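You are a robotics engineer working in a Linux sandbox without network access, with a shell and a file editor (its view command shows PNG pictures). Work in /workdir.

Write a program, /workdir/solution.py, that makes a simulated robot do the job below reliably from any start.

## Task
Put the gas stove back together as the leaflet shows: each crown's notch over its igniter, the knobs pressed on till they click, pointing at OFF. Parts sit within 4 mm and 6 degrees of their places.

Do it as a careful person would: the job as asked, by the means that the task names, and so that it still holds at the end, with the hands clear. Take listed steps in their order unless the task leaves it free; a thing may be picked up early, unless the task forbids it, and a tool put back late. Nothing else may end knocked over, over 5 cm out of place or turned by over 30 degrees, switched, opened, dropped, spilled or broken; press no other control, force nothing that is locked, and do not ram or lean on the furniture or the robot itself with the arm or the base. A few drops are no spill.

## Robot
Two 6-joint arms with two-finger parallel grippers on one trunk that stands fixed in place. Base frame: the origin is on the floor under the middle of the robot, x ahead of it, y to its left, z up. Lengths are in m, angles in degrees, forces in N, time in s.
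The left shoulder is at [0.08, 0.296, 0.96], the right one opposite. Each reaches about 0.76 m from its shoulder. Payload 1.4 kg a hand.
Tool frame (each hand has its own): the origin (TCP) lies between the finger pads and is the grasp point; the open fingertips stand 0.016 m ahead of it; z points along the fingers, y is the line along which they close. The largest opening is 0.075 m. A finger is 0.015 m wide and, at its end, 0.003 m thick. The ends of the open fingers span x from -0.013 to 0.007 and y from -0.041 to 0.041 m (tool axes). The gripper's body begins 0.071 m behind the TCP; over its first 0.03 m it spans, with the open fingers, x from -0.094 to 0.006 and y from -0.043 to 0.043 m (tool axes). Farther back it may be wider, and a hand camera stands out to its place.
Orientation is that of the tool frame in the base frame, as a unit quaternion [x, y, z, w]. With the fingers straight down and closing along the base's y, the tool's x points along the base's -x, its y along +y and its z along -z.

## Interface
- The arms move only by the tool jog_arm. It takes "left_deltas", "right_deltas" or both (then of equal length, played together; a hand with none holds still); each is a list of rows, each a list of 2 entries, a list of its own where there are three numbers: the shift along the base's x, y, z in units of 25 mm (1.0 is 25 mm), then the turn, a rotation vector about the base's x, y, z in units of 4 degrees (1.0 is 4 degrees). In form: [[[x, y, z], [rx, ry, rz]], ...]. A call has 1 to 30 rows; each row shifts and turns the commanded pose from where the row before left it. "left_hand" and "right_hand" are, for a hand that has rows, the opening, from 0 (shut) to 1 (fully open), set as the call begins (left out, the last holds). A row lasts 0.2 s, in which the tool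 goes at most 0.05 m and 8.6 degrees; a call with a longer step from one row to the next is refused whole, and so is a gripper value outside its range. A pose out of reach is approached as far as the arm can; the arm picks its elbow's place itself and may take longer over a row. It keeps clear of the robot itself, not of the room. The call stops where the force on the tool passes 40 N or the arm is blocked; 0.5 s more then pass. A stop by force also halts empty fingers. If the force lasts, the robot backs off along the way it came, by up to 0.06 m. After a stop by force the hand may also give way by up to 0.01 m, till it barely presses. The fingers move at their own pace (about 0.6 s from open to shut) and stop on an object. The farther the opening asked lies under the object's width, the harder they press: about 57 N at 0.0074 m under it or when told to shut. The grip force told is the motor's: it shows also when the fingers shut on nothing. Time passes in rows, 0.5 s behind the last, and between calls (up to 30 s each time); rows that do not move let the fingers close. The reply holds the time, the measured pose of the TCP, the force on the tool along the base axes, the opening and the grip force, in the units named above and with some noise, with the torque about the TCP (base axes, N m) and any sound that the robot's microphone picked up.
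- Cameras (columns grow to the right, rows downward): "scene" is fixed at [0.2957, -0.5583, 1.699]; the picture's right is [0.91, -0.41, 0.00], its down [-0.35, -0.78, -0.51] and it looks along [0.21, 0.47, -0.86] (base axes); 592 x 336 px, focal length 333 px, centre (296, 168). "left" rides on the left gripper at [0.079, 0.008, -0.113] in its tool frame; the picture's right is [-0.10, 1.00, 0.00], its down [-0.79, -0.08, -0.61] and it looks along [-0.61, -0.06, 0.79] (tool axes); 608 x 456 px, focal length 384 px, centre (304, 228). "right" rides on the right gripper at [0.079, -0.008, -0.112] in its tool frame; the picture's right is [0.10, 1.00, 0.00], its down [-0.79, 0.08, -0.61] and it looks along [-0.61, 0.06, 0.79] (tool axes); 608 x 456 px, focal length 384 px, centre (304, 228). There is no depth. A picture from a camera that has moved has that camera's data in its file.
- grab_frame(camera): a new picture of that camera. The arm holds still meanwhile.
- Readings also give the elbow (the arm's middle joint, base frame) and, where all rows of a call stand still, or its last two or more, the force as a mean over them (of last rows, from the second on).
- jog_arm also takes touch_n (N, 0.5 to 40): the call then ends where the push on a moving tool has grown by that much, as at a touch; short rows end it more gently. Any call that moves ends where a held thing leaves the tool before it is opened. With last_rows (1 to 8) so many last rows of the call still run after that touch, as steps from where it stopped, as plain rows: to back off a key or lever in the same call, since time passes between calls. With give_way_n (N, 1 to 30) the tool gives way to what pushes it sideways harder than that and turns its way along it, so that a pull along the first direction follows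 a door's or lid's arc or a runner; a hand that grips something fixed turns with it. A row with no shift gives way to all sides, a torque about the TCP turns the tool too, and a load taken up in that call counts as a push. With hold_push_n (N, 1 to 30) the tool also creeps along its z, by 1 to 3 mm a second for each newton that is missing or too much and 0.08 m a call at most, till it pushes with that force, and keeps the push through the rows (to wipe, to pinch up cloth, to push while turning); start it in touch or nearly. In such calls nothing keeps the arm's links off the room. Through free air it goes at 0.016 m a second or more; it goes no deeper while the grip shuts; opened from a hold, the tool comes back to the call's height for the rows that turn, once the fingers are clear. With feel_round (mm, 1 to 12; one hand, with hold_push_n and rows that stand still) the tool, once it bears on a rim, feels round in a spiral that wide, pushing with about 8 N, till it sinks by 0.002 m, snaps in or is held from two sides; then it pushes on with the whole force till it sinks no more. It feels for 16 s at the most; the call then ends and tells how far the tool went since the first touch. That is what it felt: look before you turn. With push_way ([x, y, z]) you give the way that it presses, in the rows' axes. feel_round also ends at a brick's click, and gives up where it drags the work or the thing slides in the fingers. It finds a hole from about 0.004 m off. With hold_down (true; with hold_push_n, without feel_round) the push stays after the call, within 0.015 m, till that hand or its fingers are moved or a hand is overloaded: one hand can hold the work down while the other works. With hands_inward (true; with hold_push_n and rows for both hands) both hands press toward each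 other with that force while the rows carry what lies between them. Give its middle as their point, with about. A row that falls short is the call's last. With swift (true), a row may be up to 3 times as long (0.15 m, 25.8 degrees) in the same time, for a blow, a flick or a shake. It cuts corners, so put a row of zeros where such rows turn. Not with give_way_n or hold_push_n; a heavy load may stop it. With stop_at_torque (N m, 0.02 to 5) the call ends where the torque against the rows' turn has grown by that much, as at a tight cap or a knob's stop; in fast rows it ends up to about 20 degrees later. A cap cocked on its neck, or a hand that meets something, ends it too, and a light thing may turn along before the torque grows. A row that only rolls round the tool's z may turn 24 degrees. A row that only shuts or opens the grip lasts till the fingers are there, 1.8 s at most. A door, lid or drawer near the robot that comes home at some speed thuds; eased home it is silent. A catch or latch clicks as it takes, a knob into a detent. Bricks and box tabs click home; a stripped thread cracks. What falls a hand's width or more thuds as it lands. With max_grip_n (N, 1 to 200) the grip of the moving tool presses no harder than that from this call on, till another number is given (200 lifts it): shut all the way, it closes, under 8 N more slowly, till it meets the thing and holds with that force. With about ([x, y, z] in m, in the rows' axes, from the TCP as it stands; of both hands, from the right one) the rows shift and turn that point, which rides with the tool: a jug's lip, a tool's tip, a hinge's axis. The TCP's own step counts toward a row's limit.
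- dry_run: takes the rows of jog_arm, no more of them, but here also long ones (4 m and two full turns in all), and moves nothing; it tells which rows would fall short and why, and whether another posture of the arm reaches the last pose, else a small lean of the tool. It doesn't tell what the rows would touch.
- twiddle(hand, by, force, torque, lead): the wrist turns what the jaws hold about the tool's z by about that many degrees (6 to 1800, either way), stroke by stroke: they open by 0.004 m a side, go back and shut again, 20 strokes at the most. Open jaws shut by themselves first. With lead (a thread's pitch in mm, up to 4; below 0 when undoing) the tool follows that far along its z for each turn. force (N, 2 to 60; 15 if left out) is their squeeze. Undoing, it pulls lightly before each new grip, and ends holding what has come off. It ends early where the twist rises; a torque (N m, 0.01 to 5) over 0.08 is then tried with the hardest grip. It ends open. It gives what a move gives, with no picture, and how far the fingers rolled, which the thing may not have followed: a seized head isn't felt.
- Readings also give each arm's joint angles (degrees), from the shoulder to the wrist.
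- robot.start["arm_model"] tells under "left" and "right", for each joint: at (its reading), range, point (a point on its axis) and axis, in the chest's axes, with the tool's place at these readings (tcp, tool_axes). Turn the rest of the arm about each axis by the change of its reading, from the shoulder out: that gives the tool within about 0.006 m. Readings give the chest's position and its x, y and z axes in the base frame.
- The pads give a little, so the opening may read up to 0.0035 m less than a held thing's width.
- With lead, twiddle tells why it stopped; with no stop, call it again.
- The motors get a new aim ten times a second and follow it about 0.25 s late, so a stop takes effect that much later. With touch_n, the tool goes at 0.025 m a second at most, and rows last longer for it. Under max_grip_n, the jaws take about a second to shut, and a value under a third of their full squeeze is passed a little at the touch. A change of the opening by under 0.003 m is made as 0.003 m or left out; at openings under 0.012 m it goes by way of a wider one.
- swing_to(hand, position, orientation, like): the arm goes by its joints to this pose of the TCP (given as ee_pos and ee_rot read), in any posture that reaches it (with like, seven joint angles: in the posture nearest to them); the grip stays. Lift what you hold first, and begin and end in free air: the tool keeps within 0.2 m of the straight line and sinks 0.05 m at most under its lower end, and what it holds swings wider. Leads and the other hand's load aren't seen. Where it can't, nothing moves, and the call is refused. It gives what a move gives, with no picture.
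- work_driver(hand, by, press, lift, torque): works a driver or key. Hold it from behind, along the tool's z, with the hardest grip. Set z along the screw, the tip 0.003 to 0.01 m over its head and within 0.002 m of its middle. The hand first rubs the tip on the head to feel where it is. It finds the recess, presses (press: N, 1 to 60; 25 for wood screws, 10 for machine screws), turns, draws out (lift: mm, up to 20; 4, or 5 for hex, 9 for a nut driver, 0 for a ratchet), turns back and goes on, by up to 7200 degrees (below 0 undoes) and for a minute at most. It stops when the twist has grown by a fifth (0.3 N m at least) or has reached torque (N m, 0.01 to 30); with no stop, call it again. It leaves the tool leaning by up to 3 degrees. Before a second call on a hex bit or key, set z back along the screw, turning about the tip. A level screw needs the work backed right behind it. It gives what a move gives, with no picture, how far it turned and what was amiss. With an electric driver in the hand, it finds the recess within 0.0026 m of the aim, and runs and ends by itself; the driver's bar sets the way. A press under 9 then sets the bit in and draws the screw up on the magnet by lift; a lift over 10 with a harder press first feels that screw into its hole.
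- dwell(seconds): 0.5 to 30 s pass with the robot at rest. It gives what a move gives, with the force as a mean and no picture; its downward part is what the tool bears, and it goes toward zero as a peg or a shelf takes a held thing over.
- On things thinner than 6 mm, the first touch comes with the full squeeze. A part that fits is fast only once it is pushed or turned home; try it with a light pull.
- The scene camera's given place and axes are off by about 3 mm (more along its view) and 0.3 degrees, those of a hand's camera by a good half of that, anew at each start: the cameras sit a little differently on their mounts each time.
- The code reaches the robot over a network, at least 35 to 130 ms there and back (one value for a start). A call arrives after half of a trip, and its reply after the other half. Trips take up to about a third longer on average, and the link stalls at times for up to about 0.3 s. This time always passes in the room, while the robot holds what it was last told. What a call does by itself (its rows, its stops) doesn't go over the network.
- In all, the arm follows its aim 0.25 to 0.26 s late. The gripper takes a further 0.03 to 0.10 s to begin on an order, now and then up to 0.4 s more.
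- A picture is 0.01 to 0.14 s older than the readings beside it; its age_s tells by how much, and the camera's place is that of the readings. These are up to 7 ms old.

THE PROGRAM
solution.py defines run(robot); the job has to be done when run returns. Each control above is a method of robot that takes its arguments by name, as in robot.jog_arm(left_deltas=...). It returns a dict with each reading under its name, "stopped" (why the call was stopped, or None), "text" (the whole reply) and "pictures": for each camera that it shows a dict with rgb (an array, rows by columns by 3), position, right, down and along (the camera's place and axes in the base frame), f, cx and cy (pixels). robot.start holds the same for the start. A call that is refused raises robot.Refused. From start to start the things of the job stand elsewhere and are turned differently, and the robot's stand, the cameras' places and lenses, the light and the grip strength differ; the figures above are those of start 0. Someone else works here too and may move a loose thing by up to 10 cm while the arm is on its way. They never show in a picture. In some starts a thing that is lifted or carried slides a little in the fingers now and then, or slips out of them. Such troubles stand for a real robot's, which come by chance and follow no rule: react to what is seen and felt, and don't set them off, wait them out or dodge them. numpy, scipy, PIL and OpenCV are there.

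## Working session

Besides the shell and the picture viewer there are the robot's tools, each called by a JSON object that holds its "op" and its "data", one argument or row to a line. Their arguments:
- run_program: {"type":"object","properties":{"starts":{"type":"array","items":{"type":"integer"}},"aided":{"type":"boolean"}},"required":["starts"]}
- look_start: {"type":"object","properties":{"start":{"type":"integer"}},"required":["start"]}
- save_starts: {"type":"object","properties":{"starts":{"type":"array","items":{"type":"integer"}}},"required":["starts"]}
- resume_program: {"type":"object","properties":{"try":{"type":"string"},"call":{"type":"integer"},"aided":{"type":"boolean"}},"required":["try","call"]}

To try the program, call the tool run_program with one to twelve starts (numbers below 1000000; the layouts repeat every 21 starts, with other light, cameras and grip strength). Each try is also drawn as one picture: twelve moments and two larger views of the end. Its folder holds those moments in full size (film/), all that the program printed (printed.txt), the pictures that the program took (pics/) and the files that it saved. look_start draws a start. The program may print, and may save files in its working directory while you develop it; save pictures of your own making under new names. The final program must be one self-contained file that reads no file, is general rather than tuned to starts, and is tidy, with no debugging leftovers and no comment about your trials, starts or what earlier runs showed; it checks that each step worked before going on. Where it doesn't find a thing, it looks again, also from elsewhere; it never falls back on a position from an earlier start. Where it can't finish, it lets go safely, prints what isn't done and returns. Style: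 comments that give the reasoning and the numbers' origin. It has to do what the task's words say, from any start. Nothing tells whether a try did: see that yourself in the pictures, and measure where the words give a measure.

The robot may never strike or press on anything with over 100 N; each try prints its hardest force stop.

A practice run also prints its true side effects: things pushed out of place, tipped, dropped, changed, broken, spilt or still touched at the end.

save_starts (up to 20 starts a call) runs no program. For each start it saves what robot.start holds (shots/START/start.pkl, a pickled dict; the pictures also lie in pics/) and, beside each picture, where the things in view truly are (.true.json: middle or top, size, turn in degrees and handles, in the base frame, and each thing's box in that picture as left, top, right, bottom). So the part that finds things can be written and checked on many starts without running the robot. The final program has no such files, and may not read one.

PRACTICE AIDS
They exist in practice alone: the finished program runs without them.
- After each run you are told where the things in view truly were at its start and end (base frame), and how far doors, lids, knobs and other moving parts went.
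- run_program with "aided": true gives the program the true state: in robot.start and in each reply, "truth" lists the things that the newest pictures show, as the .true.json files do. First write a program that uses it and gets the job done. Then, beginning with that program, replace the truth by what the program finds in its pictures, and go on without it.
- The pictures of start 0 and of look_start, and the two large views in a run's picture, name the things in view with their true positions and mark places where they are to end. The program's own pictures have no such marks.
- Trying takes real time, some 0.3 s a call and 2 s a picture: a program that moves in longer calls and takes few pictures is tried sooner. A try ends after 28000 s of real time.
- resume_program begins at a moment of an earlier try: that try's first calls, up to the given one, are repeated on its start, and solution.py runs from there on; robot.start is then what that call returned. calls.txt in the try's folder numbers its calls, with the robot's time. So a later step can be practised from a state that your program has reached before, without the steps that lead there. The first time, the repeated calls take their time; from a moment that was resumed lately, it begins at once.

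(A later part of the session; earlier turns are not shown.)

View /workdir/dev/lay.png

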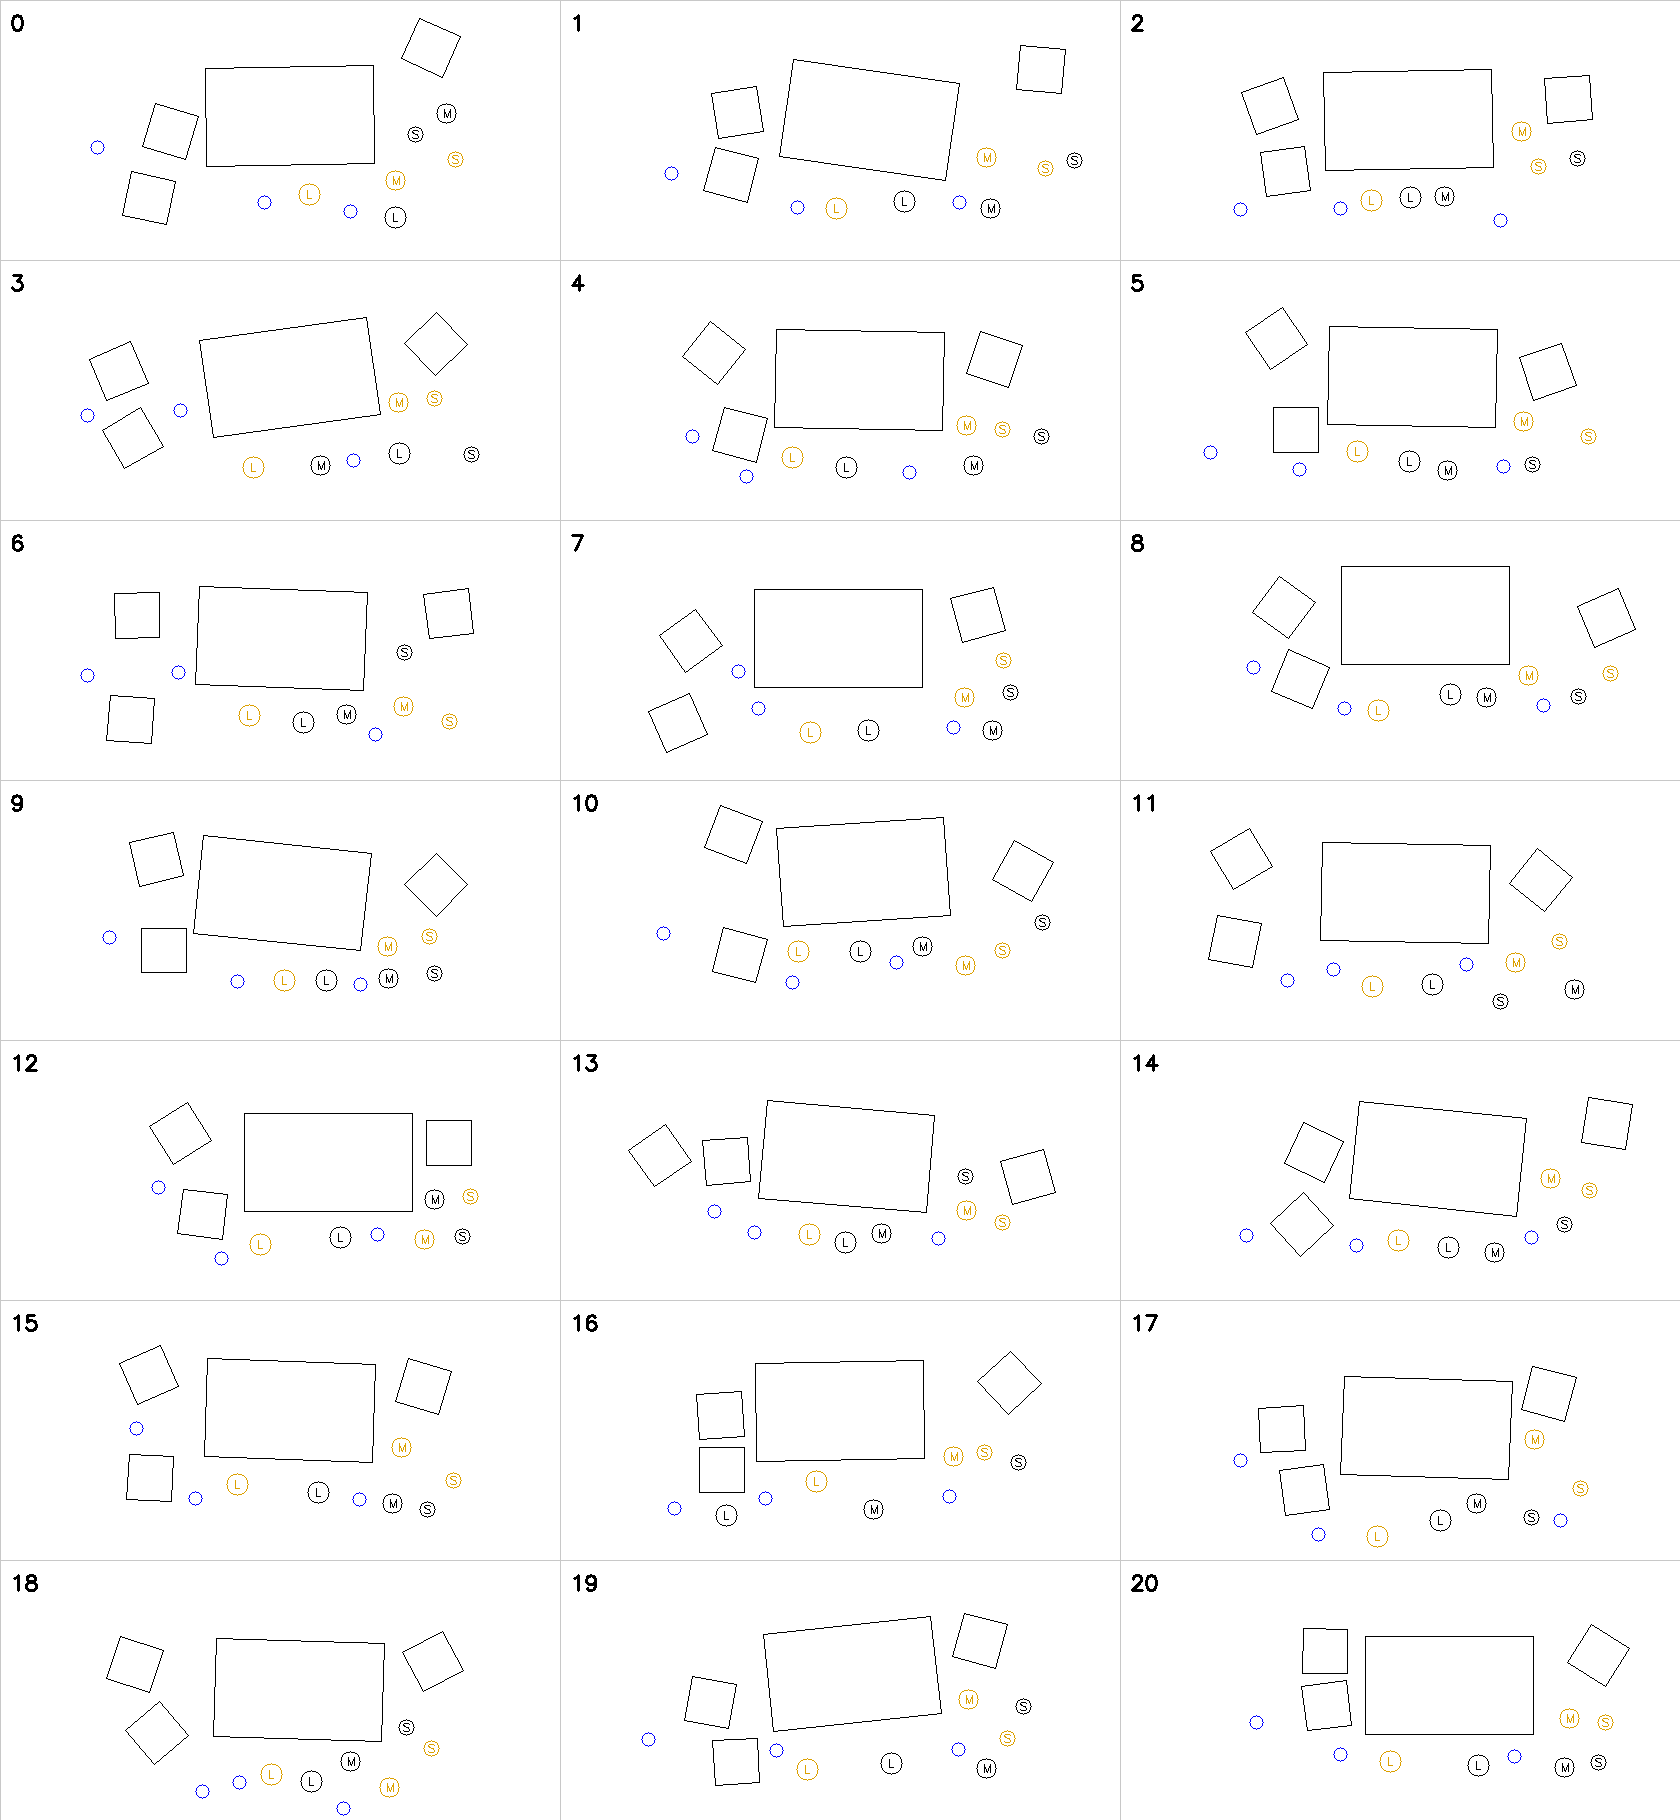

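View /workdir/dev/ov9.png

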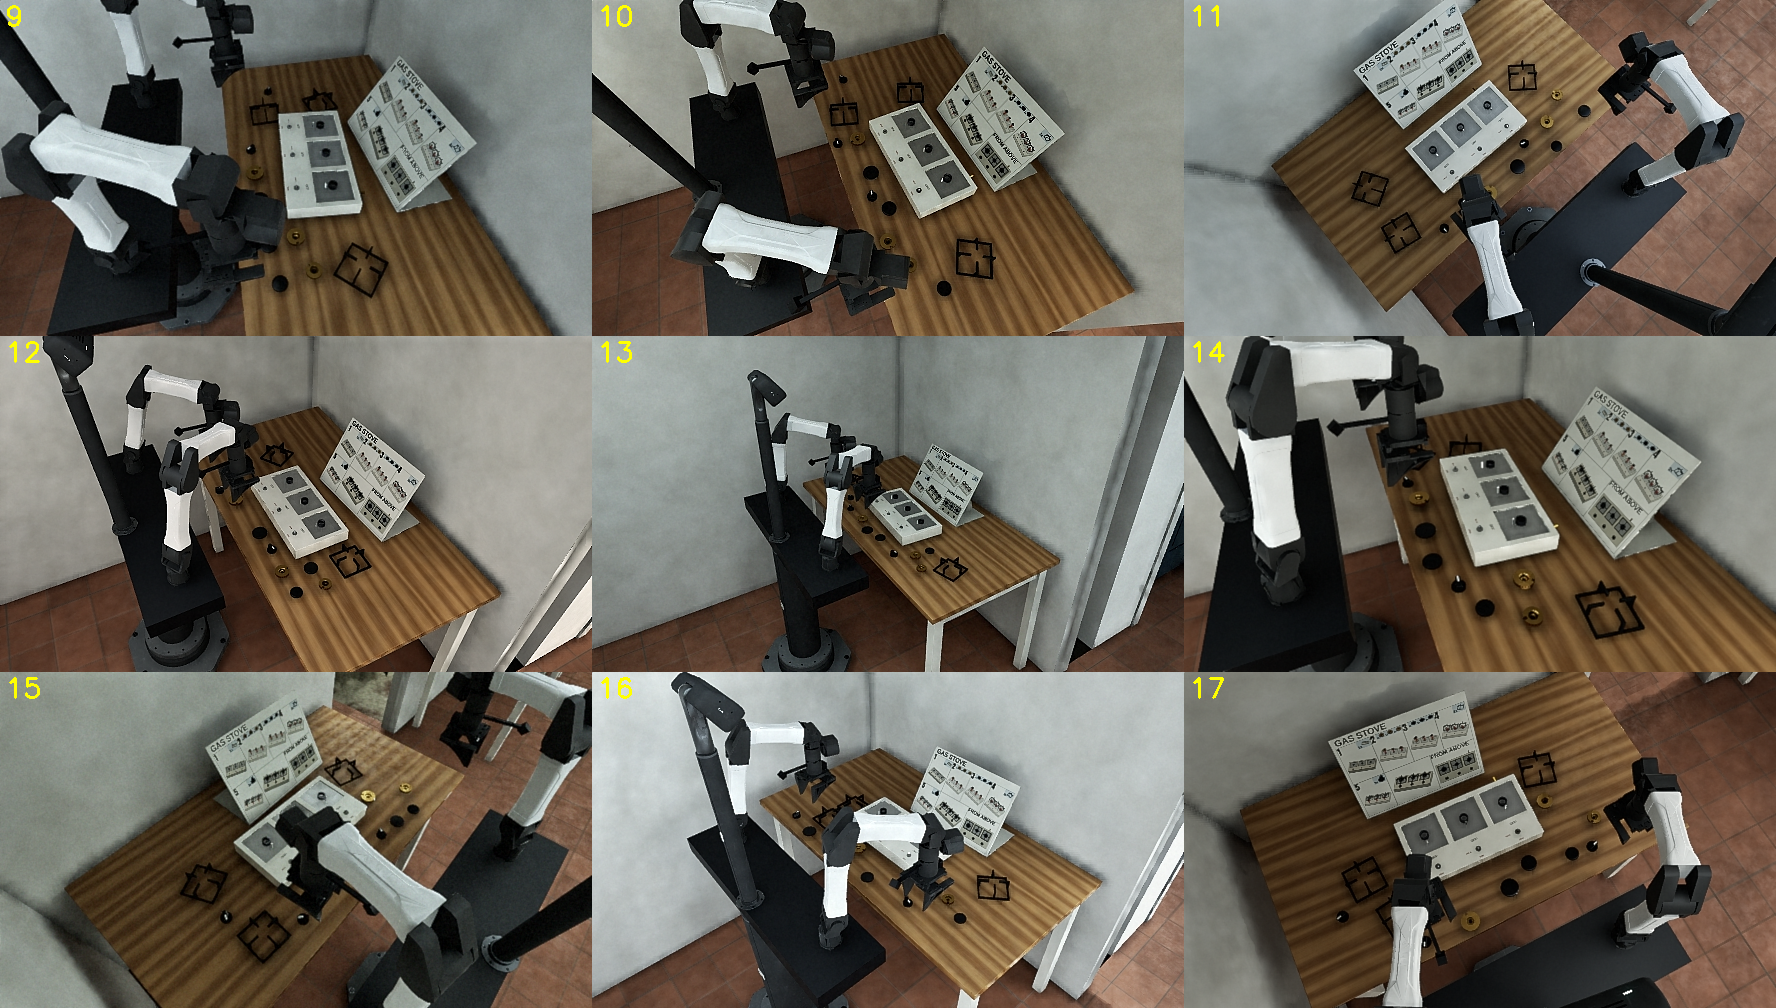

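```bash
cd /workdir; cat > dev/xlib.py <<'E'
import numpy as np, pickle, time
from scipy.spatial.transform import Rotation as Ro
DOWN=np.diag([-1.,1,-1])
def ori(yaw=0,pitch=0,roll=0):
    # pitch>0: fingers lean toward the camera side => camera looks more straight down
    return Ro.from_euler('z',yaw,degrees=True).as_matrix()@Ro.from_euler('y',pitch,degrees=True).as_matrix()@Ro.from_euler('x',roll,degrees=True).as_matrix()@DOWN
class X:
    def __init__(s,robot):
        s.r=robot; s.last=robot.start; s.log=[('start',{},robot.start)]
        s.cmd={h:s.pose(h) for h in('left','right')}
    def pose(s,h):
        return np.array(s.last[h+'_ee_pos'],float),Ro.from_quat(s.last[h+'_ee_rot']).as_matrix()
    def call(s,name,**k):
        r=getattr(s.r,name)(**k)
        if 'left_ee_pos' in r or 'right_ee_pos' in r: s.last={**s.last,**r}
        s.log.append((name,k,r)); return r
    def go(s,h,p,R=None,step=0.04,ang=7,still=1,**k):
        p0,R0=s.cmd[h]
        if R is None:R=R0
        p=np.array(p,float); d=p-p0; w=Ro.from_matrix(R@R0.T).as_rotvec(degrees=True)
        n=max(1,int(np.ceil(max(np.linalg.norm(d)/step,np.linalg.norm(w)/ang))))
        rows=[[(d/n/0.025).tolist(),(w/n/4).tolist()]]*n+[[[0,0,0],[0,0,0]]]*still
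        while rows:
            r=s.call('jog_arm',**{h+'_deltas':rows[:30]},**k); rows=rows[30:]
        s.cmd[h]=(p,R)
        q,Q=s.pose(h)
        print(h,'go',p.round(4),'err mm',((q-p)*1000).round(1),'deg',Ro.from_matrix(Q@R.T).as_rotvec(degrees=True).round(2),'F',r.get(h+'_force'),'stop',r['stopped'],'pics',list(r.get('pictures',{})),'t',r['t'])
        return r
    def pic(s,c):
        return s.call('grab_frame',camera=c)
    def save(s): pickle.dump(s.log,open('log.pkl','wb'))
E
cat dev/xlib.py > solution.py; cat >> solution.py <<'E'
def run(robot):
    x=X(robot)
    try:
        r=x.go('right',[0.35,-0.35,1.05]); print(r['text'])
        r=x.pic('right'); print(r['text'], r.keys())
        x.go('left',[0.30,0.35,1.05])
        # leaflet
        x.go('right',[0.60,-0.05,1.05],ori(0,0)); x.pic('right')
        x.go('right',[0.66,-0.05,1.05],ori(0,0)); x.pic('right')
        x.go('right',[0.66,-0.12,1.02],ori(0,0)); x.pic('right')
        x.go('right',[0.66,0.05,1.02],ori(0,0)); x.pic('right')
        x.go('right',[0.66,0.05,0.93],ori(0,0)); x.pic('right')
        x.go('right',[0.66,-0.10,0.93],ori(0,0)); x.pic('right')
        x.go('right',[0.50,-0.03,1.05],ori(0,20)); x.pic('right')
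        x.go('right',[0.50,-0.03,1.05],ori(0,0)); x.pic('right')
        for y in (-0.155,-0.025,0.105):
            x.go('right',[0.58,y,0.88],ori(0,0)); x.pic('right')
            x.go('right',[0.63,y,0.85],ori(0,0)); x.pic('right')
            x.go('right',[0.52,y,0.84],ori(0,0)); x.pic('right')
        x.pic('scene')
    finally: x.save()
E
```

```text
(no output)
```

{"op": "run_program", "data": {
  "starts": [0],
  "aided": true
}}

```text
start 0: the program ran to its end; ended at 28 s after 38 calls; force stops 0; side effects: none; picture: runs/004_start0/film.png
truly, at the start (base frame, m): gas stove middle [0.606, -0.025, 0.776], turned -89.0 degrees; large burner crown middle [0.409, -0.073, 0.751], turned 120.0 degrees; large burner cap middle [0.351, -0.289, 0.746], turned -155.0 degrees; square pan support middle [0.567, 0.274, 0.762], turned -107.0 degrees; small burner crown middle [0.497, -0.438, 0.751], turned -48.0 degrees; small burner cap middle [0.558, -0.338, 0.746], turned -106.0 degrees; square pan support middle [0.399, 0.328, 0.762], turned 168.0 degrees; medium burner crown middle [0.443, -0.288, 0.751], turned 15.0 degrees; medium burner cap middle [0.612, -0.417, 0.746], turned 108.0 degrees; square pan support middle [0.776, -0.377, 0.762], turned 156.0 degrees; control knob middle [0.388, 0.04, 0.751], turned -122.0 degrees; control knob middle [0.366, -0.175, 0.751], turned 142.0 degrees; control knob middle [0.526, 0.456, 0.751], turned -103.0 degrees
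truly, at the end (base frame, m): gas stove middle [0.606, -0.025, 0.776], turned -89.0 degrees; large burner crown middle [0.409, -0.073, 0.751], turned 120.0 degrees; large burner cap middle [0.351, -0.289, 0.746], turned -155.0 degrees; square pan support middle [0.567, 0.274, 0.762], turned -107.0 degrees; small burner crown middle [0.497, -0.438, 0.751], turned -48.0 degrees; small burner cap middle [0.558, -0.338, 0.746], turned -106.0 degrees; square pan support middle [0.399, 0.328, 0.762], turned 168.0 degrees; medium burner crown middle [0.443, -0.288, 0.751], turned 15.0 degrees; medium burner cap middle [0.612, -0.417, 0.746], turned 108.0 degrees; square pan support middle [0.776, -0.377, 0.762], turned 156.0 degrees; control knob middle [0.388, 0.04, 0.751], turned -122.0 degrees; control knob middle [0.366, -0.175, 0.751], turned 142.0 degrees; control knob middle [0.526, 0.456, 0.751], turned -103.0 degrees
 about the tool's z of: [140.0, -110.0]
chest position: [0.0, -0.0001, 0.9599]
chest axes: [[1.0, 0.0, 0.0], [0.0, 1.0, 0.0], [0.0, 0.0, 1.0]]
taken dict_keys(['stopped', 'text', 'taken', 'truth', 'pictures'])
left go [0.3  0.35 1.05] err mm [  5.1 -37.5 -17.6] deg [0.11 0.23 0.23] F [-1.7, -0.9, -2.1] stop None pics [] t 2.7
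right go [ 0.6  -0.05  1.05] err mm [-252.2 -305.4  -22.5] deg [-0.57 -0.8  -0.11] F [3.8, -0.4, 1.5] stop None pics [] t 3.5
right go [ 0.66 -0.05  1.05] err mm [-303.1 -304.2  -24.9] deg [-0.46 -0.69  0.  ] F [-4.9, 0.1, -3.1] stop None pics [] t 4.4
right go [ 0.66 -0.12  1.02] err mm [-303.8 -308.6  -23.8] deg [-0.92 -0.92  0.  ] F [0.3, 0.0, 0.6] stop None pics [] t 5.7
right go [0.66 0.05 1.02] err mm [-305.2 -301.9  -24.1] deg [-0.23 -0.8   0.  ] F [-2.1, -0.9, -1.1] stop None pics [] t 7.6
right go [0.66 0.05 0.93] err mm [-303.1 -302.9  -19.7] deg [-0.23 -0.8   0.  ] F [-1.1, 0.5, 0.2] stop None pics [] t 9.1
right go [ 0.66 -0.1   0.93] err mm [-305.9 -304.6  -20.5] deg [-1.03 -0.8   0.  ] F [-1.2, 1.1, -0.3] stop None pics [] t 10.8
right go [ 0.5  -0.03  1.05] err mm [-257.4 -321.6  -57.7] deg [-0.43 -6.22  0.19] F [1.4, -0.4, 0.2] stop None pics [] t 12.5
right go [ 0.5  -0.03  1.05] err mm [-258.2 -322.6  -58.1] deg [-0.92 -6.19  0.  ] F [3.9, 1.2, 2.4] stop None pics [] t 14.0
right go [ 0.58  -0.155  0.88 ] err mm [-259.6 -320.2  -55.7] deg [-1.03 -6.31  0.  ] F [-1.8, 2.2, 0.8] stop None pics [] t 16.1
right go [ 0.63  -0.155  0.85 ] err mm [-260.7 -322.   -57.2] deg [-0.69 -6.54  0.  ] F [-1.7, 1.4, 0.7] stop None pics [] t 17.4
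right go [ 0.52  -0.155  0.84 ] err mm [-258.7 -323.9  -57.5] deg [-0.8  -5.96  0.  ] F [2.6, -1.4, 0.0] stop None pics [] t 18.9
right go [ 0.58  -0.025  0.88 ] err mm [-261.9 -324.7  -60.5] deg [-0.34 -5.96  0.11] F [-3.0, 0.2, -1.4] stop None pics [] t 20.6
right go [ 0.63  -0.025  0.85 ] err mm [-259.5 -325.6  -56.7] deg [-0.46 -6.65  0.  ] F [-2.4, -0.2, 0.0] stop None pics [] t 21.9
right go [ 0.52  -0.025  0.84 ] err mm [-257.1 -325.2  -58.1] deg [-0.69 -6.19  0.  ] F [2.2, 1.2, -4.5] stop None pics [] t 23.5
right go [0.58  0.105 0.88 ] err mm [-260.8 -323.4  -56. ] deg [-0.34 -6.54  0.  ] F [-0.6, 0.1, -0.1] stop None pics [] t 25.2
right go [0.63  0.105 0.85 ] err mm [-259.4 -321.4  -56.9] deg [-0.57 -6.54  0.  ] F [-2.1, 0.3, 0.3] stop None pics [] t 26.5
right go [0.52  0.105 0.84 ] err mm [-259.5 -323.8  -58.8] deg [-0.46 -6.07  0.  ] F [1.7, -0.7, -0.7] stop None pics [] t 28.0
```

```bash
cd /workdir; ls runs/004_start0 runs/004_start0/pics | head -40; cat runs/004_start0/calls.txt | head -8 | cut -c1-300; python3 -c "
import pickle
L=pickle.load(open('runs/004_start0/log.pkl','rb'))
for n,k,r in L[1:7]:
    print('=====',n,str(k)[:300]); print(r['text']); print([k for k in r])
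"
```

```text
runs/004_start0:
calls.txt
film
film.png
log.pkl
pics
printed.txt
solution.py

runs/004_start0/pics:
000_left.json
000_left.png
000_right.json
000_right.png
000_scene.json
000_scene.png
002_right.json
002_right.png
005_right.json
005_right.png
007_right.json
007_right.png
010_right.json
010_right.png
012_right.json
012_right.png
014_right.json
014_right.png
017_right.json
017_right.png
019_right.json
019_right.png
021_right.json
021_right.png
024_right.json
024_right.png
026_right.json
026_right.png
028_right.json
028_right.png
1 1.4 s jog_arm
2 1.5 s grab_frame
3 2.7 s jog_arm
4 3.5 s jog_arm
5 3.6 s grab_frame
6 4.4 s jog_arm
7 4.5 s grab_frame
8 5.7 s jog_arm
===== jog_arm {'right_deltas': [[[0.6419999999999998, 0.7280000000000003, 0.7110000000000005], [0.0, 0.0, 0.0]], [[0.6419999999999998, 0.7280000000000003, 0.7110000000000005], [0.0, 0.0, 0.0]], [[0.6419999999999998, 0.7280000000000003, 0.7110000000000005], [0.0, 0.0, 0.0]], [[0.6419999999999998, 0.728000000000000
t: 1.4
left_ee_pos: [0.3146, 0.2393, 1.0103]
left_ee_rot: [-0.002, 1.0, 0.001, 0.001]
left_force: [0.6, 0.5, 0.3]
left_ft_torque: [0.02, 0.0, 0.0]
left_finger_gap: 0.075
left_grasp_force: 0.1
left_joint angles: [11.5, 7.4, 0.0, 89.9, 82.7, 90.1, 11.6]
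left_elbow: [0.113, 0.289, 1.2219]
right_ee_pos: [0.3346, -0.3698, 1.0287]
right_ee_rot: [0.0, 1.0, -0.004, 0.002]
right_force: [-1.8, 1.1, -1.8]
right_ft_torque: [0.02, -0.04, 0.0]
right_finger_gap: 0.075
right_grasp_force: 0.1
right_joint angles: [-12.2, 12.7, 0.0, 79.2, 87.7, 90.4, -12.2]
right_elbow: [0.136, -0.3159, 1.218]
right hand out of reach, approached as far as the arm can: row 4 (row 4: joint 4 at its end (1 is at the shoulder); short by 0.031 m and 0.0 degrees)
right joints allow a turn about the tool's z of: [140.0, -110.0]
chest position: [0.0, -0.0001, 0.9599]
chest axes: [[1.0, 0.0, 0.0], [0.0, 1.0, 0.0], [0.0, 0.0, 1.0]]
['stopped', 'text', 't', 'left_ee_pos', 'left_ee_rot', 'left_force', 'left_ft_torque', 'left_finger_gap', 'left_grasp_force', 'left_joint angles', 'left_elbow', 'right_ee_pos', 'right_ee_rot', 'right_force', 'right_ft_torque', 'right_finger_gap', 'right_grasp_force', 'right_joint angles', 'right_elbow', 'right hand out of reach, approached as far as the arm can', "right joints allow a turn about the tool's z of", 'chest position', 'chest axes', 'truth', 'pictures']
===== grab_frame {'camera': 'right'}
taken
['stopped', 'text', 'taken', 'truth', 'pictures']
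===== jog_arm {'left_deltas': [[[-0.1933333333333335, 1.4786666666666661, 0.5306666666666674], [0.0, 0.0, 0.0]], [[-0.1933333333333335, 1.4786666666666661, 0.5306666666666674], [0.0, 0.0, 0.0]], [[-0.1933333333333335, 1.4786666666666661, 0.5306666666666674], [0.0, 0.0, 0.0]], [[0, 0, 0], [0, 0, 0]]]}
t: 2.7
left_ee_pos: [0.3051, 0.3125, 1.0324]
left_ee_rot: [-0.003, 1.0, 0.002, -0.001]
left_force: [-1.7, -0.9, -2.1]
left_ft_torque: [0.02, -0.03, 0.02]
left_finger_gap: 0.075
left_grasp_force: 0.1
left_joint angles: [-2.3, 4.9, 0.0, 87.6, 87.7, 90.3, -2.1]
left_elbow: [0.102, 0.3021, 1.2231]
left hand out of reach, approached as far as the arm can: row 3 (row 3: joint 4 at its end (1 is at the shoulder); short by 0.039 m and 0.0 degrees)
right_ee_pos: [0.3346, -0.3695, 1.0288]
right_ee_rot: [0.0, 1.0, -0.004, 0.002]
right_force: [-2.3, -0.1, -1.5]
right_ft_torque: [-0.02, -0.02, -0.01]
right_finger_gap: 0.075
right_grasp_force: 0.1
right_joint angles: [-12.1, 12.7, 0.0, 79.2, 87.8, 90.4, -12.1]
right_elbow: [0.136, -0.3159, 1.218]
left joints allow a turn about the tool's z of: [110.0, -120.0]
chest position: [0.0, -0.0001, 0.9599]
chest axes: [[1.0, 0.0, 0.0], [0.0, 1.0, 0.0], [0.0, 0.0, 1.0]]
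['stopped', 'text', 't', 'left_ee_pos', 'left_ee_rot', 'left_force', 'left_ft_torque', 'left_finger_gap', 'left_grasp_force', 'left_joint angles', 'left_elbow', 'left hand out of reach, approached as far as the arm can', 'right_ee_pos', 'right_ee_rot', 'right_force', 'right_ft_torque', 'right_finger_gap', 'right_grasp_force', 'right_joint angles', 'right_elbow', "left joints allow a turn about the tool's z of", 'chest position', 'chest axes', 'truth', 'pictures']
===== jog_arm {'right_deltas': [[[1.0, 1.2, 0.0], [0.01432380164140005, -0.005729520656560021, -0.0028647603282800104]], [[1.0, 1.2, 0.0], [0.01432380164140005, -0.005729520656560021, -0.0028647603282800104]], [[1.0, 1.2, 0.0], [0.01432380164140005, -0.005729520656560021, -0.0028647603282800104]], [[1.0, 1.2, 0.0
t: 3.5
left_ee_pos: [0.3051, 0.3125, 1.0324]
left_ee_rot: [-0.003, 1.0, 0.003, -0.001]
left_force: [0.9, -1.1, 0.6]
left_ft_torque: [0.04, -0.04, 0.06]
left_finger_gap: 0.075
left_grasp_force: 0.1
left_joint angles: [-2.3, 4.9, 0.0, 87.6, 87.7, 90.3, -2.1]
left_elbow: [0.102, 0.3021, 1.2231]
right_ee_pos: [0.3478, -0.3554, 1.0275]
right_ee_rot: [0.001, 1.0, -0.005, 0.007]
right_force: [3.8, -0.4, 1.5]
right_ft_torque: [0.02, 0.0, -0.03]
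right_finger_gap: 0.075
right_grasp_force: 0.0
right_joint angles: [-9.3, 14.5, 0.0, 77.2, 87.4, 90.4, -9.2]
right_elbow: [0.1448, -0.3141, 1.216]
right hand out of reach, approached as far as the arm can: row 1 (row 1: joint 4 at its end (1 is at the shoulder); short by 0.02 m and 0.0 degrees)
right joints allow a turn about the tool's z of: [130.0, -110.0]
chest position: [0.0, -0.0001, 0.9599]
chest axes: [[1.0, 0.0, 0.0], [0.0, 1.0, 0.0], [0.0, 0.0, 1.0]]
['stopped', 'text', 't', 'left_ee_pos', 'left_ee_rot', 'left_force', 'left_ft_torque', 'left_finger_gap', 'left_grasp_force', 'left_joint angles', 'left_elbow', 'right_ee_pos', 'right_ee_rot', 'right_force', 'right_ft_torque', 'right_finger_gap', 'right_grasp_force', 'right_joint angles', 'right_elbow', 'right hand out of reach, approached as far as the arm can', "right joints allow a turn about the tool's z of", 'chest position', 'chest axes', 'truth', 'pictures']
===== grab_frame {'camera': 'right'}
taken
['stopped', 'text', 'taken', 'truth', 'pictures']
===== jog_arm {'right_deltas': [[[1.200000000000001, 0.0, 0.0], [0.0, 0.0, 0.0]], [[1.200000000000001, 0.0, 0.0], [0.0, 0.0, 0.0]], [[0, 0, 0], [0, 0, 0]]]}
t: 4.4
left_ee_pos: [0.3052, 0.3122, 1.0324]
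left_ee_rot: [-0.002, 1.0, 0.003, -0.001]
left_force: [-1.2, -0.6, -0.7]
left_ft_torque: [0.03, -0.01, 0.01]
left_finger_gap: 0.075
left_grasp_force: 0.1
left_joint angles: [-2.3, 4.9, 0.0, 87.6, 87.7, 90.3, -2.1]
left_elbow: [0.102, 0.3021, 1.2231]
right_ee_pos: [0.3569, -0.3542, 1.0251]
right_ee_rot: [0.0, 1.0, -0.004, 0.006]
right_force: [-4.9, 0.1, -3.1]
right_ft_torque: [0.01, -0.01, 0.05]
right_finger_gap: 0.075
right_grasp_force: 0.0
right_joint angles: [-8.8, 16.6, 0.0, 75.1, 87.5, 90.4, -8.8]
right_elbow: [0.1541, -0.315, 1.2128]
right hand out of reach, approached as far as the arm can: row 1 (row 1: joint 4 at its end (1 is at the shoulder); short by 0.02 m and 0.0 degrees)
right joints allow a turn about the tool's z of: [130.0, -110.0]
chest position: [0.0, -0.0001, 0.9599]
chest axes: [[1.0, 0.0, 0.0], [0.0, 1.0, 0.0], [0.0, 0.0, 1.0]]
['stopped', 'text', 't', 'left_ee_pos', 'left_ee_rot', 'left_force', 'left_ft_torque', 'left_finger_gap', 'left_grasp_force', 'left_joint angles', 'left_elbow', 'right_ee_pos', 'right_ee_rot', 'right_force', 'right_ft_torque', 'right_finger_gap', 'right_grasp_force', 'right_joint angles', 'right_elbow', 'right hand out of reach, approached as far as the arm can', "right joints allow a turn about the tool's z of", 'chest position', 'chest axes', 'truth', 'pictures']
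```

```bash
cd /workdir; cat > dev/kin.py <<'E'
import numpy as np
from scipy.spatial.transform import Rotation as Ro
def rot(axis,deg):
    a=np.radians(deg); x,y,z=axis; K=np.array([[0,-z,y],[z,0,-x],[-y,x,0]])
    return np.eye(3)+np.sin(a)*K+(1-np.cos(a))*K@K
class Kin:
    def __init__(s,m,chest):
        k=[0,1,3,4,5,6]
        s.at=np.array(m['at'])[k]; s.rng=np.array(m['range'])[k]; s.pt=np.array(m['point'])[k]+chest
        s.ax=np.array(m['axis'])[k]; s.ax/=np.linalg.norm(s.ax,axis=1)[:,None]
        s.tcp=np.array(m['tcp'])+chest; s.R=Ro.from_matrix(np.array(m['tool_axes']).T).as_matrix()
    def fk(s,q,full=False):
        R=np.eye(3);t=np.zeros(3);P=[];A=[]
        for i in range(6):
            P.append(R@s.pt[i]+t);A.append(R@s.ax[i])
            Q=rot(s.ax[i],q[i]-s.at[i]); t=t+R@(s.pt[i]-Q@s.pt[i]); R=R@Q
        p=R@s.tcp+t
        if full: return p,R@s.R,np.array(P),np.array(A)
        return p,R@s.R
    def ik(s,p,R,q=None,m=0):
        q=(s.at if q is None else q).copy()
        for it in range(60):
            pp,RR,P,A=s.fk(q,True)
            e=np.r_[p-pp,0.2*Ro.from_matrix(R@RR.T).as_rotvec()]
            if np.linalg.norm(e)<1e-4: return q
            J=np.vstack([np.cross(A,pp-P).T,0.2*A.T])
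            d=np.degrees(np.linalg.solve(J.T@J+1e-4*np.eye(6),J.T@e))
            d*=min(1,25/np.abs(d).max())
            q=np.clip(q+d,s.rng[:,0]+m,s.rng[:,1]-m)
        return None
E
cat > dev/t1.py <<'E'
import sys; sys.path.insert(0,'dev')
from kin import *; from xlib import ori; import pickle
L=pickle.load(open('runs/004_start0/log.pkl','rb'))
d=L[0][2]
K={h:Kin(d['arm_model'][h],np.array(d['chest position'])) for h in('left','right')}
for n,k,r in L[1::4]:
    if 'right_ee_pos' in r:
        q=np.array(r['right_joint angles'])[[0,1,3,4,5,6]]; p,R=K['right'].fk(q)
        print(q,((p-r['right_ee_pos'])*1000).round(1),Ro.from_matrix(R@Ro.from_quat(r['right_ee_rot']).as_matrix().T).as_rotvec(degrees=True).round(2))
k=K['right']
print('max reach (from base axis) by yaw (rel. radial) and pitch (neg = fingers away from the camera side), z=0.81')
print('     ',*['%5d'%p for p in range(-60,61,10)])
for yaw in range(0,181,15):
    row=[]
    for pitch in range(-60,61,10):
        best=0;q=None
        for r in np.arange(0.35,0.78,0.01):
            q2=k.ik(np.array([0.06+r,-0.3,0.81]),ori(yaw,pitch),q if q is not None else np.array([0,40,90,40,90,np.clip(yaw,-110,110)*1.]))
            if q2 is None and q is None: q2=k.ik(np.array([0.06+r,-0.3,0.81]),ori(yaw,pitch),np.array([0,40,90,40,90,-np.clip(yaw,-110,110)*1.]))
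            if q2 is not None: best=r;q=q2
            elif q is not None: break
        row.append('%5.2f'%best)
    print('%5d'%yaw,*row)
E
time python3 dev/t1.py
```

```text
[-12.2  12.7  79.2  87.7  90.4 -12.2] [ 0.4 -0.5  0.1] [-0.02 -0.08 -0.  ]
max reach (from base axis) by yaw (rel. radial) and pitch (neg = fingers away from the camera side), z=0.81
        -60   -50   -40   -30   -20   -10     0    10    20    30    40    50    60
    0  0.72  0.69  0.65  0.61  0.56  0.52  0.48  0.44  0.39  0.00  0.00  0.00  0.00
   15  0.71  0.68  0.64  0.60  0.56  0.52  0.48  0.44  0.39  0.00  0.00  0.00  0.00
   30  0.69  0.67  0.63  0.60  0.56  0.52  0.48  0.45  0.40  0.35  0.00  0.00  0.00
   45  0.66  0.64  0.61  0.58  0.55  0.52  0.49  0.46  0.42  0.38  0.00  0.00  0.00
   60  0.62  0.60  0.58  0.56  0.54  0.52  0.50  0.48  0.45  0.42  0.38  0.00  0.00
   75  0.55  0.55  0.55  0.54  0.53  0.52  0.51  0.50  0.48  0.46  0.43  0.40  0.00
   90  0.47  0.50  0.51  0.52  0.52  0.52  0.52  0.52  0.51  0.51  0.49  0.48  0.45
  105  0.00  0.00  0.00  0.49  0.51  0.52  0.53  0.54  0.55  0.55  0.55  0.55  0.54
  120  0.00  0.00  0.00  0.00  0.00  0.00  0.54  0.56  0.58  0.59  0.61  0.62  0.61
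  135  0.00  0.00  0.00  0.00  0.00  0.00  0.00  0.00  0.00  0.00  0.00  0.00  0.00
  150  0.00  0.00  0.00  0.00  0.00  0.00  0.00  0.00  0.00  0.00  0.00  0.00  0.00
  165  0.00  0.00  0.00  0.00  0.00  0.00  0.00  0.00  0.00  0.00  0.00  0.00  0.00
  180  0.00  0.00  0.00  0.00  0.00  0.00  0.00  0.00  0.00  0.00  0.00  0.00  0.00
real	1m31.864s
user	1m31.243s
sys	0m0.122s
```

View /workdir/runs/004_start0/film.png

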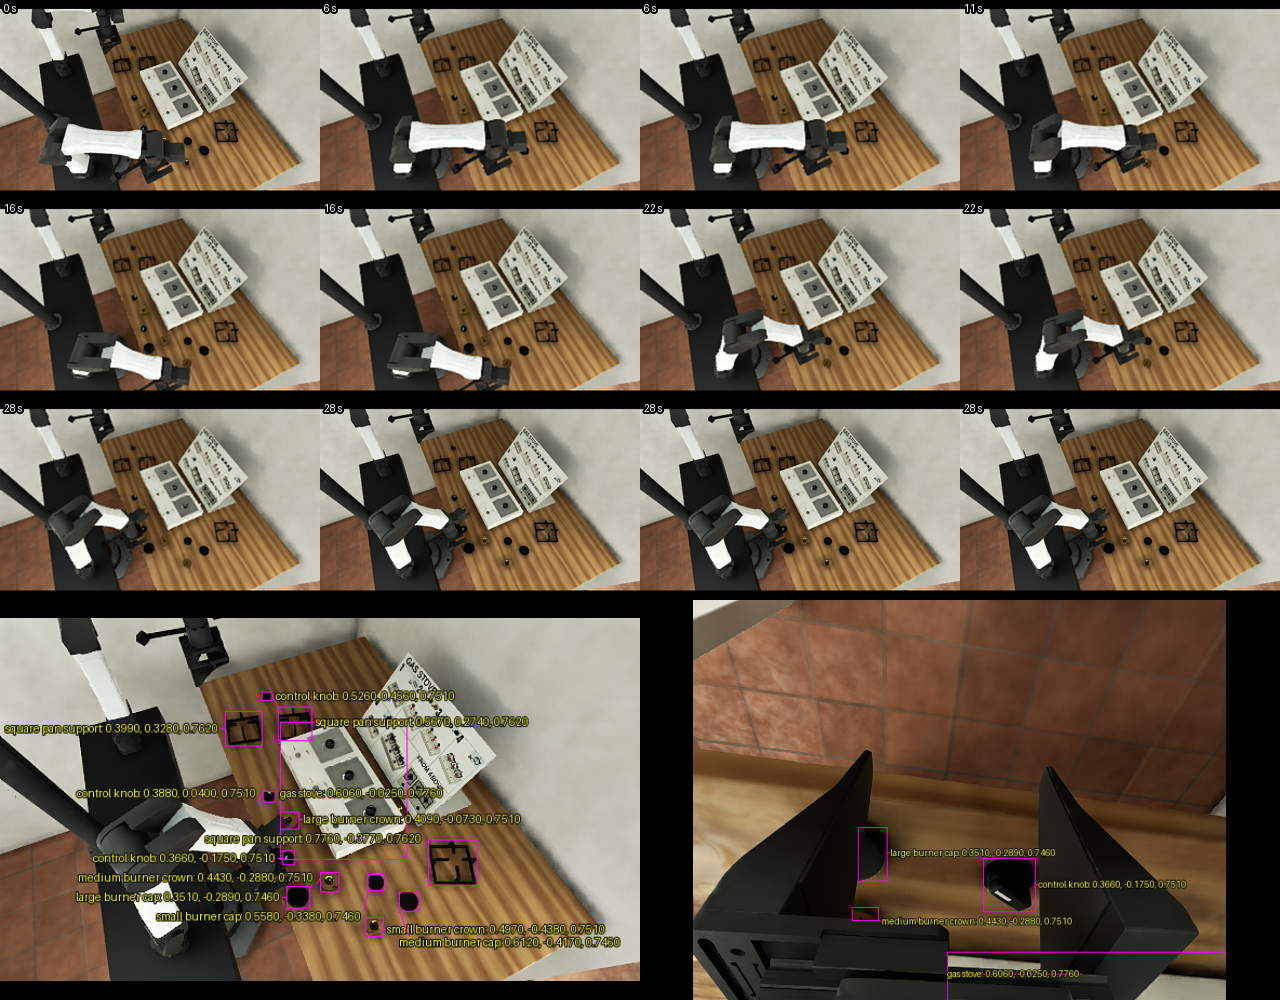

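```bash
cd /workdir; cat > dev/xlib.py <<'E'
import numpy as np, pickle, time
from scipy.spatial.transform import Rotation as Ro
DOWN=np.diag([-1.,1,-1])
def rx(a): a=np.radians(a);c,s=np.cos(a),np.sin(a); return np.array([[1,0,0],[0,c,-s],[0,s,c]])
def ry(a): a=np.radians(a);c,s=np.cos(a),np.sin(a); return np.array([[c,0,s],[0,1,0],[-s,0,c]])
def rz(a): a=np.radians(a);c,s=np.cos(a),np.sin(a); return np.array([[c,-s,0],[s,c,0],[0,0,1]])
def ori(yaw=0,lean=0,roll=0):
    # lean>0: fingers point outward (along heading yaw)
    return rz(yaw)@ry(-lean)@rx(roll)@DOWN
BASE={'left':np.array([0.06,0.3,0.96]),'right':np.array([0.06,-0.3,0.96])}
L1,L2,L3=0.264,0.2523,0.074
def ik(h,p,R):
    W=np.array(p)-R@np.array([0.0445,0,0.1663])-BASE[h]
    az=np.degrees(np.arctan2(W[1],W[0])); Q=rz(-az)@R
    z=Q[:,2]; side=np.degrees(np.arcsin(np.clip(z[1],-1,1))); pit=np.degrees(np.arctan2(z[0],-z[2]))
    M=(ry(-pit)@rx(side)).T@Q@DOWN; roll=np.degrees(np.arctan2(M[1,0],M[0,0]))
    r=np.hypot(W[0],W[1])-0.02-L3*np.sin(np.radians(pit)); zz=W[2]+L3*np.cos(np.radians(pit))
    d=np.hypot(r,zz)
    if d>L1+L2: return None,d
    a=np.degrees(np.arccos((L1*L1+d*d-L2*L2)/(2*L1*d))); e=np.degrees(np.arccos((L1*L1+L2*L2-d*d)/(2*L1*L2)))
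    q1=90-np.degrees(np.arctan2(zz,r))-a
    fore=90-q1-(180-e)  # forearm elevation
    return np.array([az,q1,193.8-e,fore+76.2-pit+0*1,90+side,roll]),d
def azi(h,p): return np.degrees(np.arctan2(p[1]-BASE[h][1],p[0]-BASE[h][0]))
class X:
    def __init__(s,robot):
        s.r=robot; s.last=robot.start; s.log=[('start',{},robot.start)]
        s.cmd={h:s.pose(h) for h in('left','right')}
    def pose(s,h):
        return np.array(s.last[h+'_ee_pos'],float),Ro.from_quat(s.last[h+'_ee_rot']).as_matrix()
    def call(s,name,**k):
        r=getattr(s.r,name)(**k)
        if 'left_ee_pos' in r or 'right_ee_pos' in r: s.last={**s.last,**r}
        s.log.append((name,k,r)); return r
    def go(s,h,p,R=None,step=0.04,ang=7,still=1,**k):
        p0,R0=s.cmd[h]
        if R is None:R=R0
        p=np.array(p,float); d=p-p0; w=Ro.from_matrix(R@R0.T).as_rotvec(degrees=True)
        n=max(1,int(np.ceil(max(np.linalg.norm(d)/step,np.linalg.norm(w)/ang))))
        rows=[[(d/n/0.025).tolist(),(w/n/4).tolist()]]*n+[[[0,0,0],[0,0,0]]]*still
        while rows:
            r=s.call('jog_arm',**{h+'_deltas':rows[:30]},**k); rows=rows[30:]
        s.cmd[h]=(p,R)
        q,Q=s.pose(h)
        print(len(s.log)-1,h,'go',p.round(4),'err mm',((q-p)*1000).round(1),'deg',Ro.from_matrix(Q@R.T).as_rotvec(degrees=True).round(2),'F',r.get(h+'_force'),'stop',r['stopped'],'t',r['t'],[ (k,v) for k,v in r.items() if 'reach' in k or 'sound' in k or 'heard' in k])
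        if any('reach' in k for k in r) or r['stopped']: s.cmd[h]=(q,Q)
        return r
    def pic(s,c):
        return s.call('grab_frame',camera=c)
    def save(s): pickle.dump(s.log,open('log.pkl','wb'))
E
cat > dev/t1.py <<'E'
import sys; sys.path.insert(0,'dev')
from xlib import *
L=pickle.load(open('runs/004_start0/log.pkl','rb'))
for n,k,r in L[0::3]:
    if 'right_ee_pos' in r:
      for h in ('right','left'):
        q=np.array(r[h+'_joint angles'])[[0,1,3,4,5,6]]
        print(h,q,ik(h,r[h+'_ee_pos'],Ro.from_quat(r[h+'_ee_rot']).as_matrix())[0].round(1))
E
python3 dev/t1.py
```

```text
right [-24.1   5.2  99.4  75.3  90.6 -24.2] [-24.1   5.3  99.4  75.3  89.4  24.2]
left [11.5  7.4 89.9 82.7 90.1 11.7] [-11.6   7.4  89.8  82.7  90.1  11.7]
right [-12.1  12.7  79.2  87.8  90.4 -12.1] [-12.1  12.8  79.2  87.7  89.6  12.1]
left [-2.3  4.9 87.6 87.7 90.3 -2.1] [ 2.4  5.  87.5 87.6 90.2 -2. ]
right [-8.8 16.6 75.1 87.5 90.4 -8.8] [-8.9 16.7 75.  87.6 89.7  8.9]
left [-2.3  4.9 87.6 87.7 90.3 -2.1] [ 2.2  5.  87.5 87.6 90.3 -2. ]
right [  8.   16.8 101.   61.4  90.4   8. ] [  8.   16.9 101.   61.4  89.7  -8. ]
left [-2.3  4.9 87.5 87.7 90.3 -2.1] [ 2.2  5.  87.4 87.7 90.3 -2. ]
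right [-13.5 -14.5 113.8  74.5  89.4 -13.5] [-13.5 -14.4 113.7  74.5  90.6  13.5]
left [-2.3  4.9 87.5 87.7 90.3 -2.1] [ 2.3  5.  87.3 87.7 90.3 -2. ]
right [-37.8  19.3 130.9  24.5  87.  -37.7] [-37.7  19.5 130.8  24.6  93.   37.6]
left [-2.3  4.8 87.5 87.7 90.2 -2.1] [ 2.3  4.9 87.4 87.6 90.2 -2.1]
right [-11.9   9.8 144.4  19.5  89.4 -11.8] [-11.9   9.9 144.3  19.6  90.6  11.8]
left [-2.3  4.8 87.5 87.7 90.2 -2.1] [ 2.3  4.9 87.4 87.7 90.2 -2.1]
right [ 20.   11.5 142.4  20.5  92.6  20. ] [ 20.   11.6 142.4  20.5  87.5 -19.8]
left [-2.3  4.8 87.5 87.7 90.2 -2.1] [ 2.3  5.  87.4 87.7 90.2 -2.1]
```

```bash
cd /workdir; cat > dev/body.py <<'E'
def run(robot):
    x=X(robot)
    def V(h,p,lean,yaw=None,**k):
        R=ori(azi(h,p) if yaw is None else yaw,lean)
        q,d=ik(h,p,R)
        if q is None or abs(q[3])>87 or abs(q[5])>116: print('skip',p,lean,q,d); return
        x.go(h,p,R,**k); x.pic(h)
    try:
        x.go('right',[0.30,-0.40,0.97]); x.go('left',[0.30,0.35,0.97])
        V('right',[0.50,-0.1,1.0],25,0)
        V('right',[0.60,-0.1,0.98],30,0)
        V('right',[0.60,-0.02,1.0],38,0)
        V('right',[0.66,-0.1,0.95],42,0)
        V('right',[0.45,-0.05,0.95],5,0)
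        V('right',[0.48,-0.15,0.90],3,0)
        V('right',[0.53,-0.15,0.87],12,0)
        V('right',[0.56,-0.15,0.84],20,0)
        V('right',[0.50,-0.15,0.82],5,0)
        V('right',[0.49,-0.025,0.83],15,20)
        V('right',[0.55,-0.025,0.85],25,20)
        V('right',[0.60,-0.025,0.85],35,20)
        x.go('right',[0.35,-0.35,0.95],ori(0,0))
        V('right',[0.43,-0.288,0.80],0,0)
        V('right',[0.39,-0.288,0.785],20,0)
        x.go('right',[0.40,-0.35,0.88],ori(0,0))
        V('right',[0.48,-0.438,0.80],0,0)
        V('right',[0.52,-0.338,0.79],15,0)
        x.go('right',[0.40,-0.25,0.88],ori(0,0))
        V('right',[0.35,-0.175,0.79],0,0)
        V('right',[0.33,-0.175,0.78],20,0)
        x.go('right',[0.35,-0.35,0.95],ori(0,0))
        V('left',[0.38,0.328,0.86],0,0)
        V('left',[0.33,0.328,0.82],20,0)
        x.go('left',[0.42,0.2,0.9],ori(0,0))
        V('left',[0.47,0.105,0.88],5,0)
        V('left',[0.56,0.105,0.85],25,0)
        V('left',[0.49,0.105,0.83],10,0)
        V('left',[0.62,0.05,1.0],38,0)
        x.pic('scene')
    finally: x.save()
E
cat dev/xlib.py dev/body.py > solution.py
```

```text
(no output)
```

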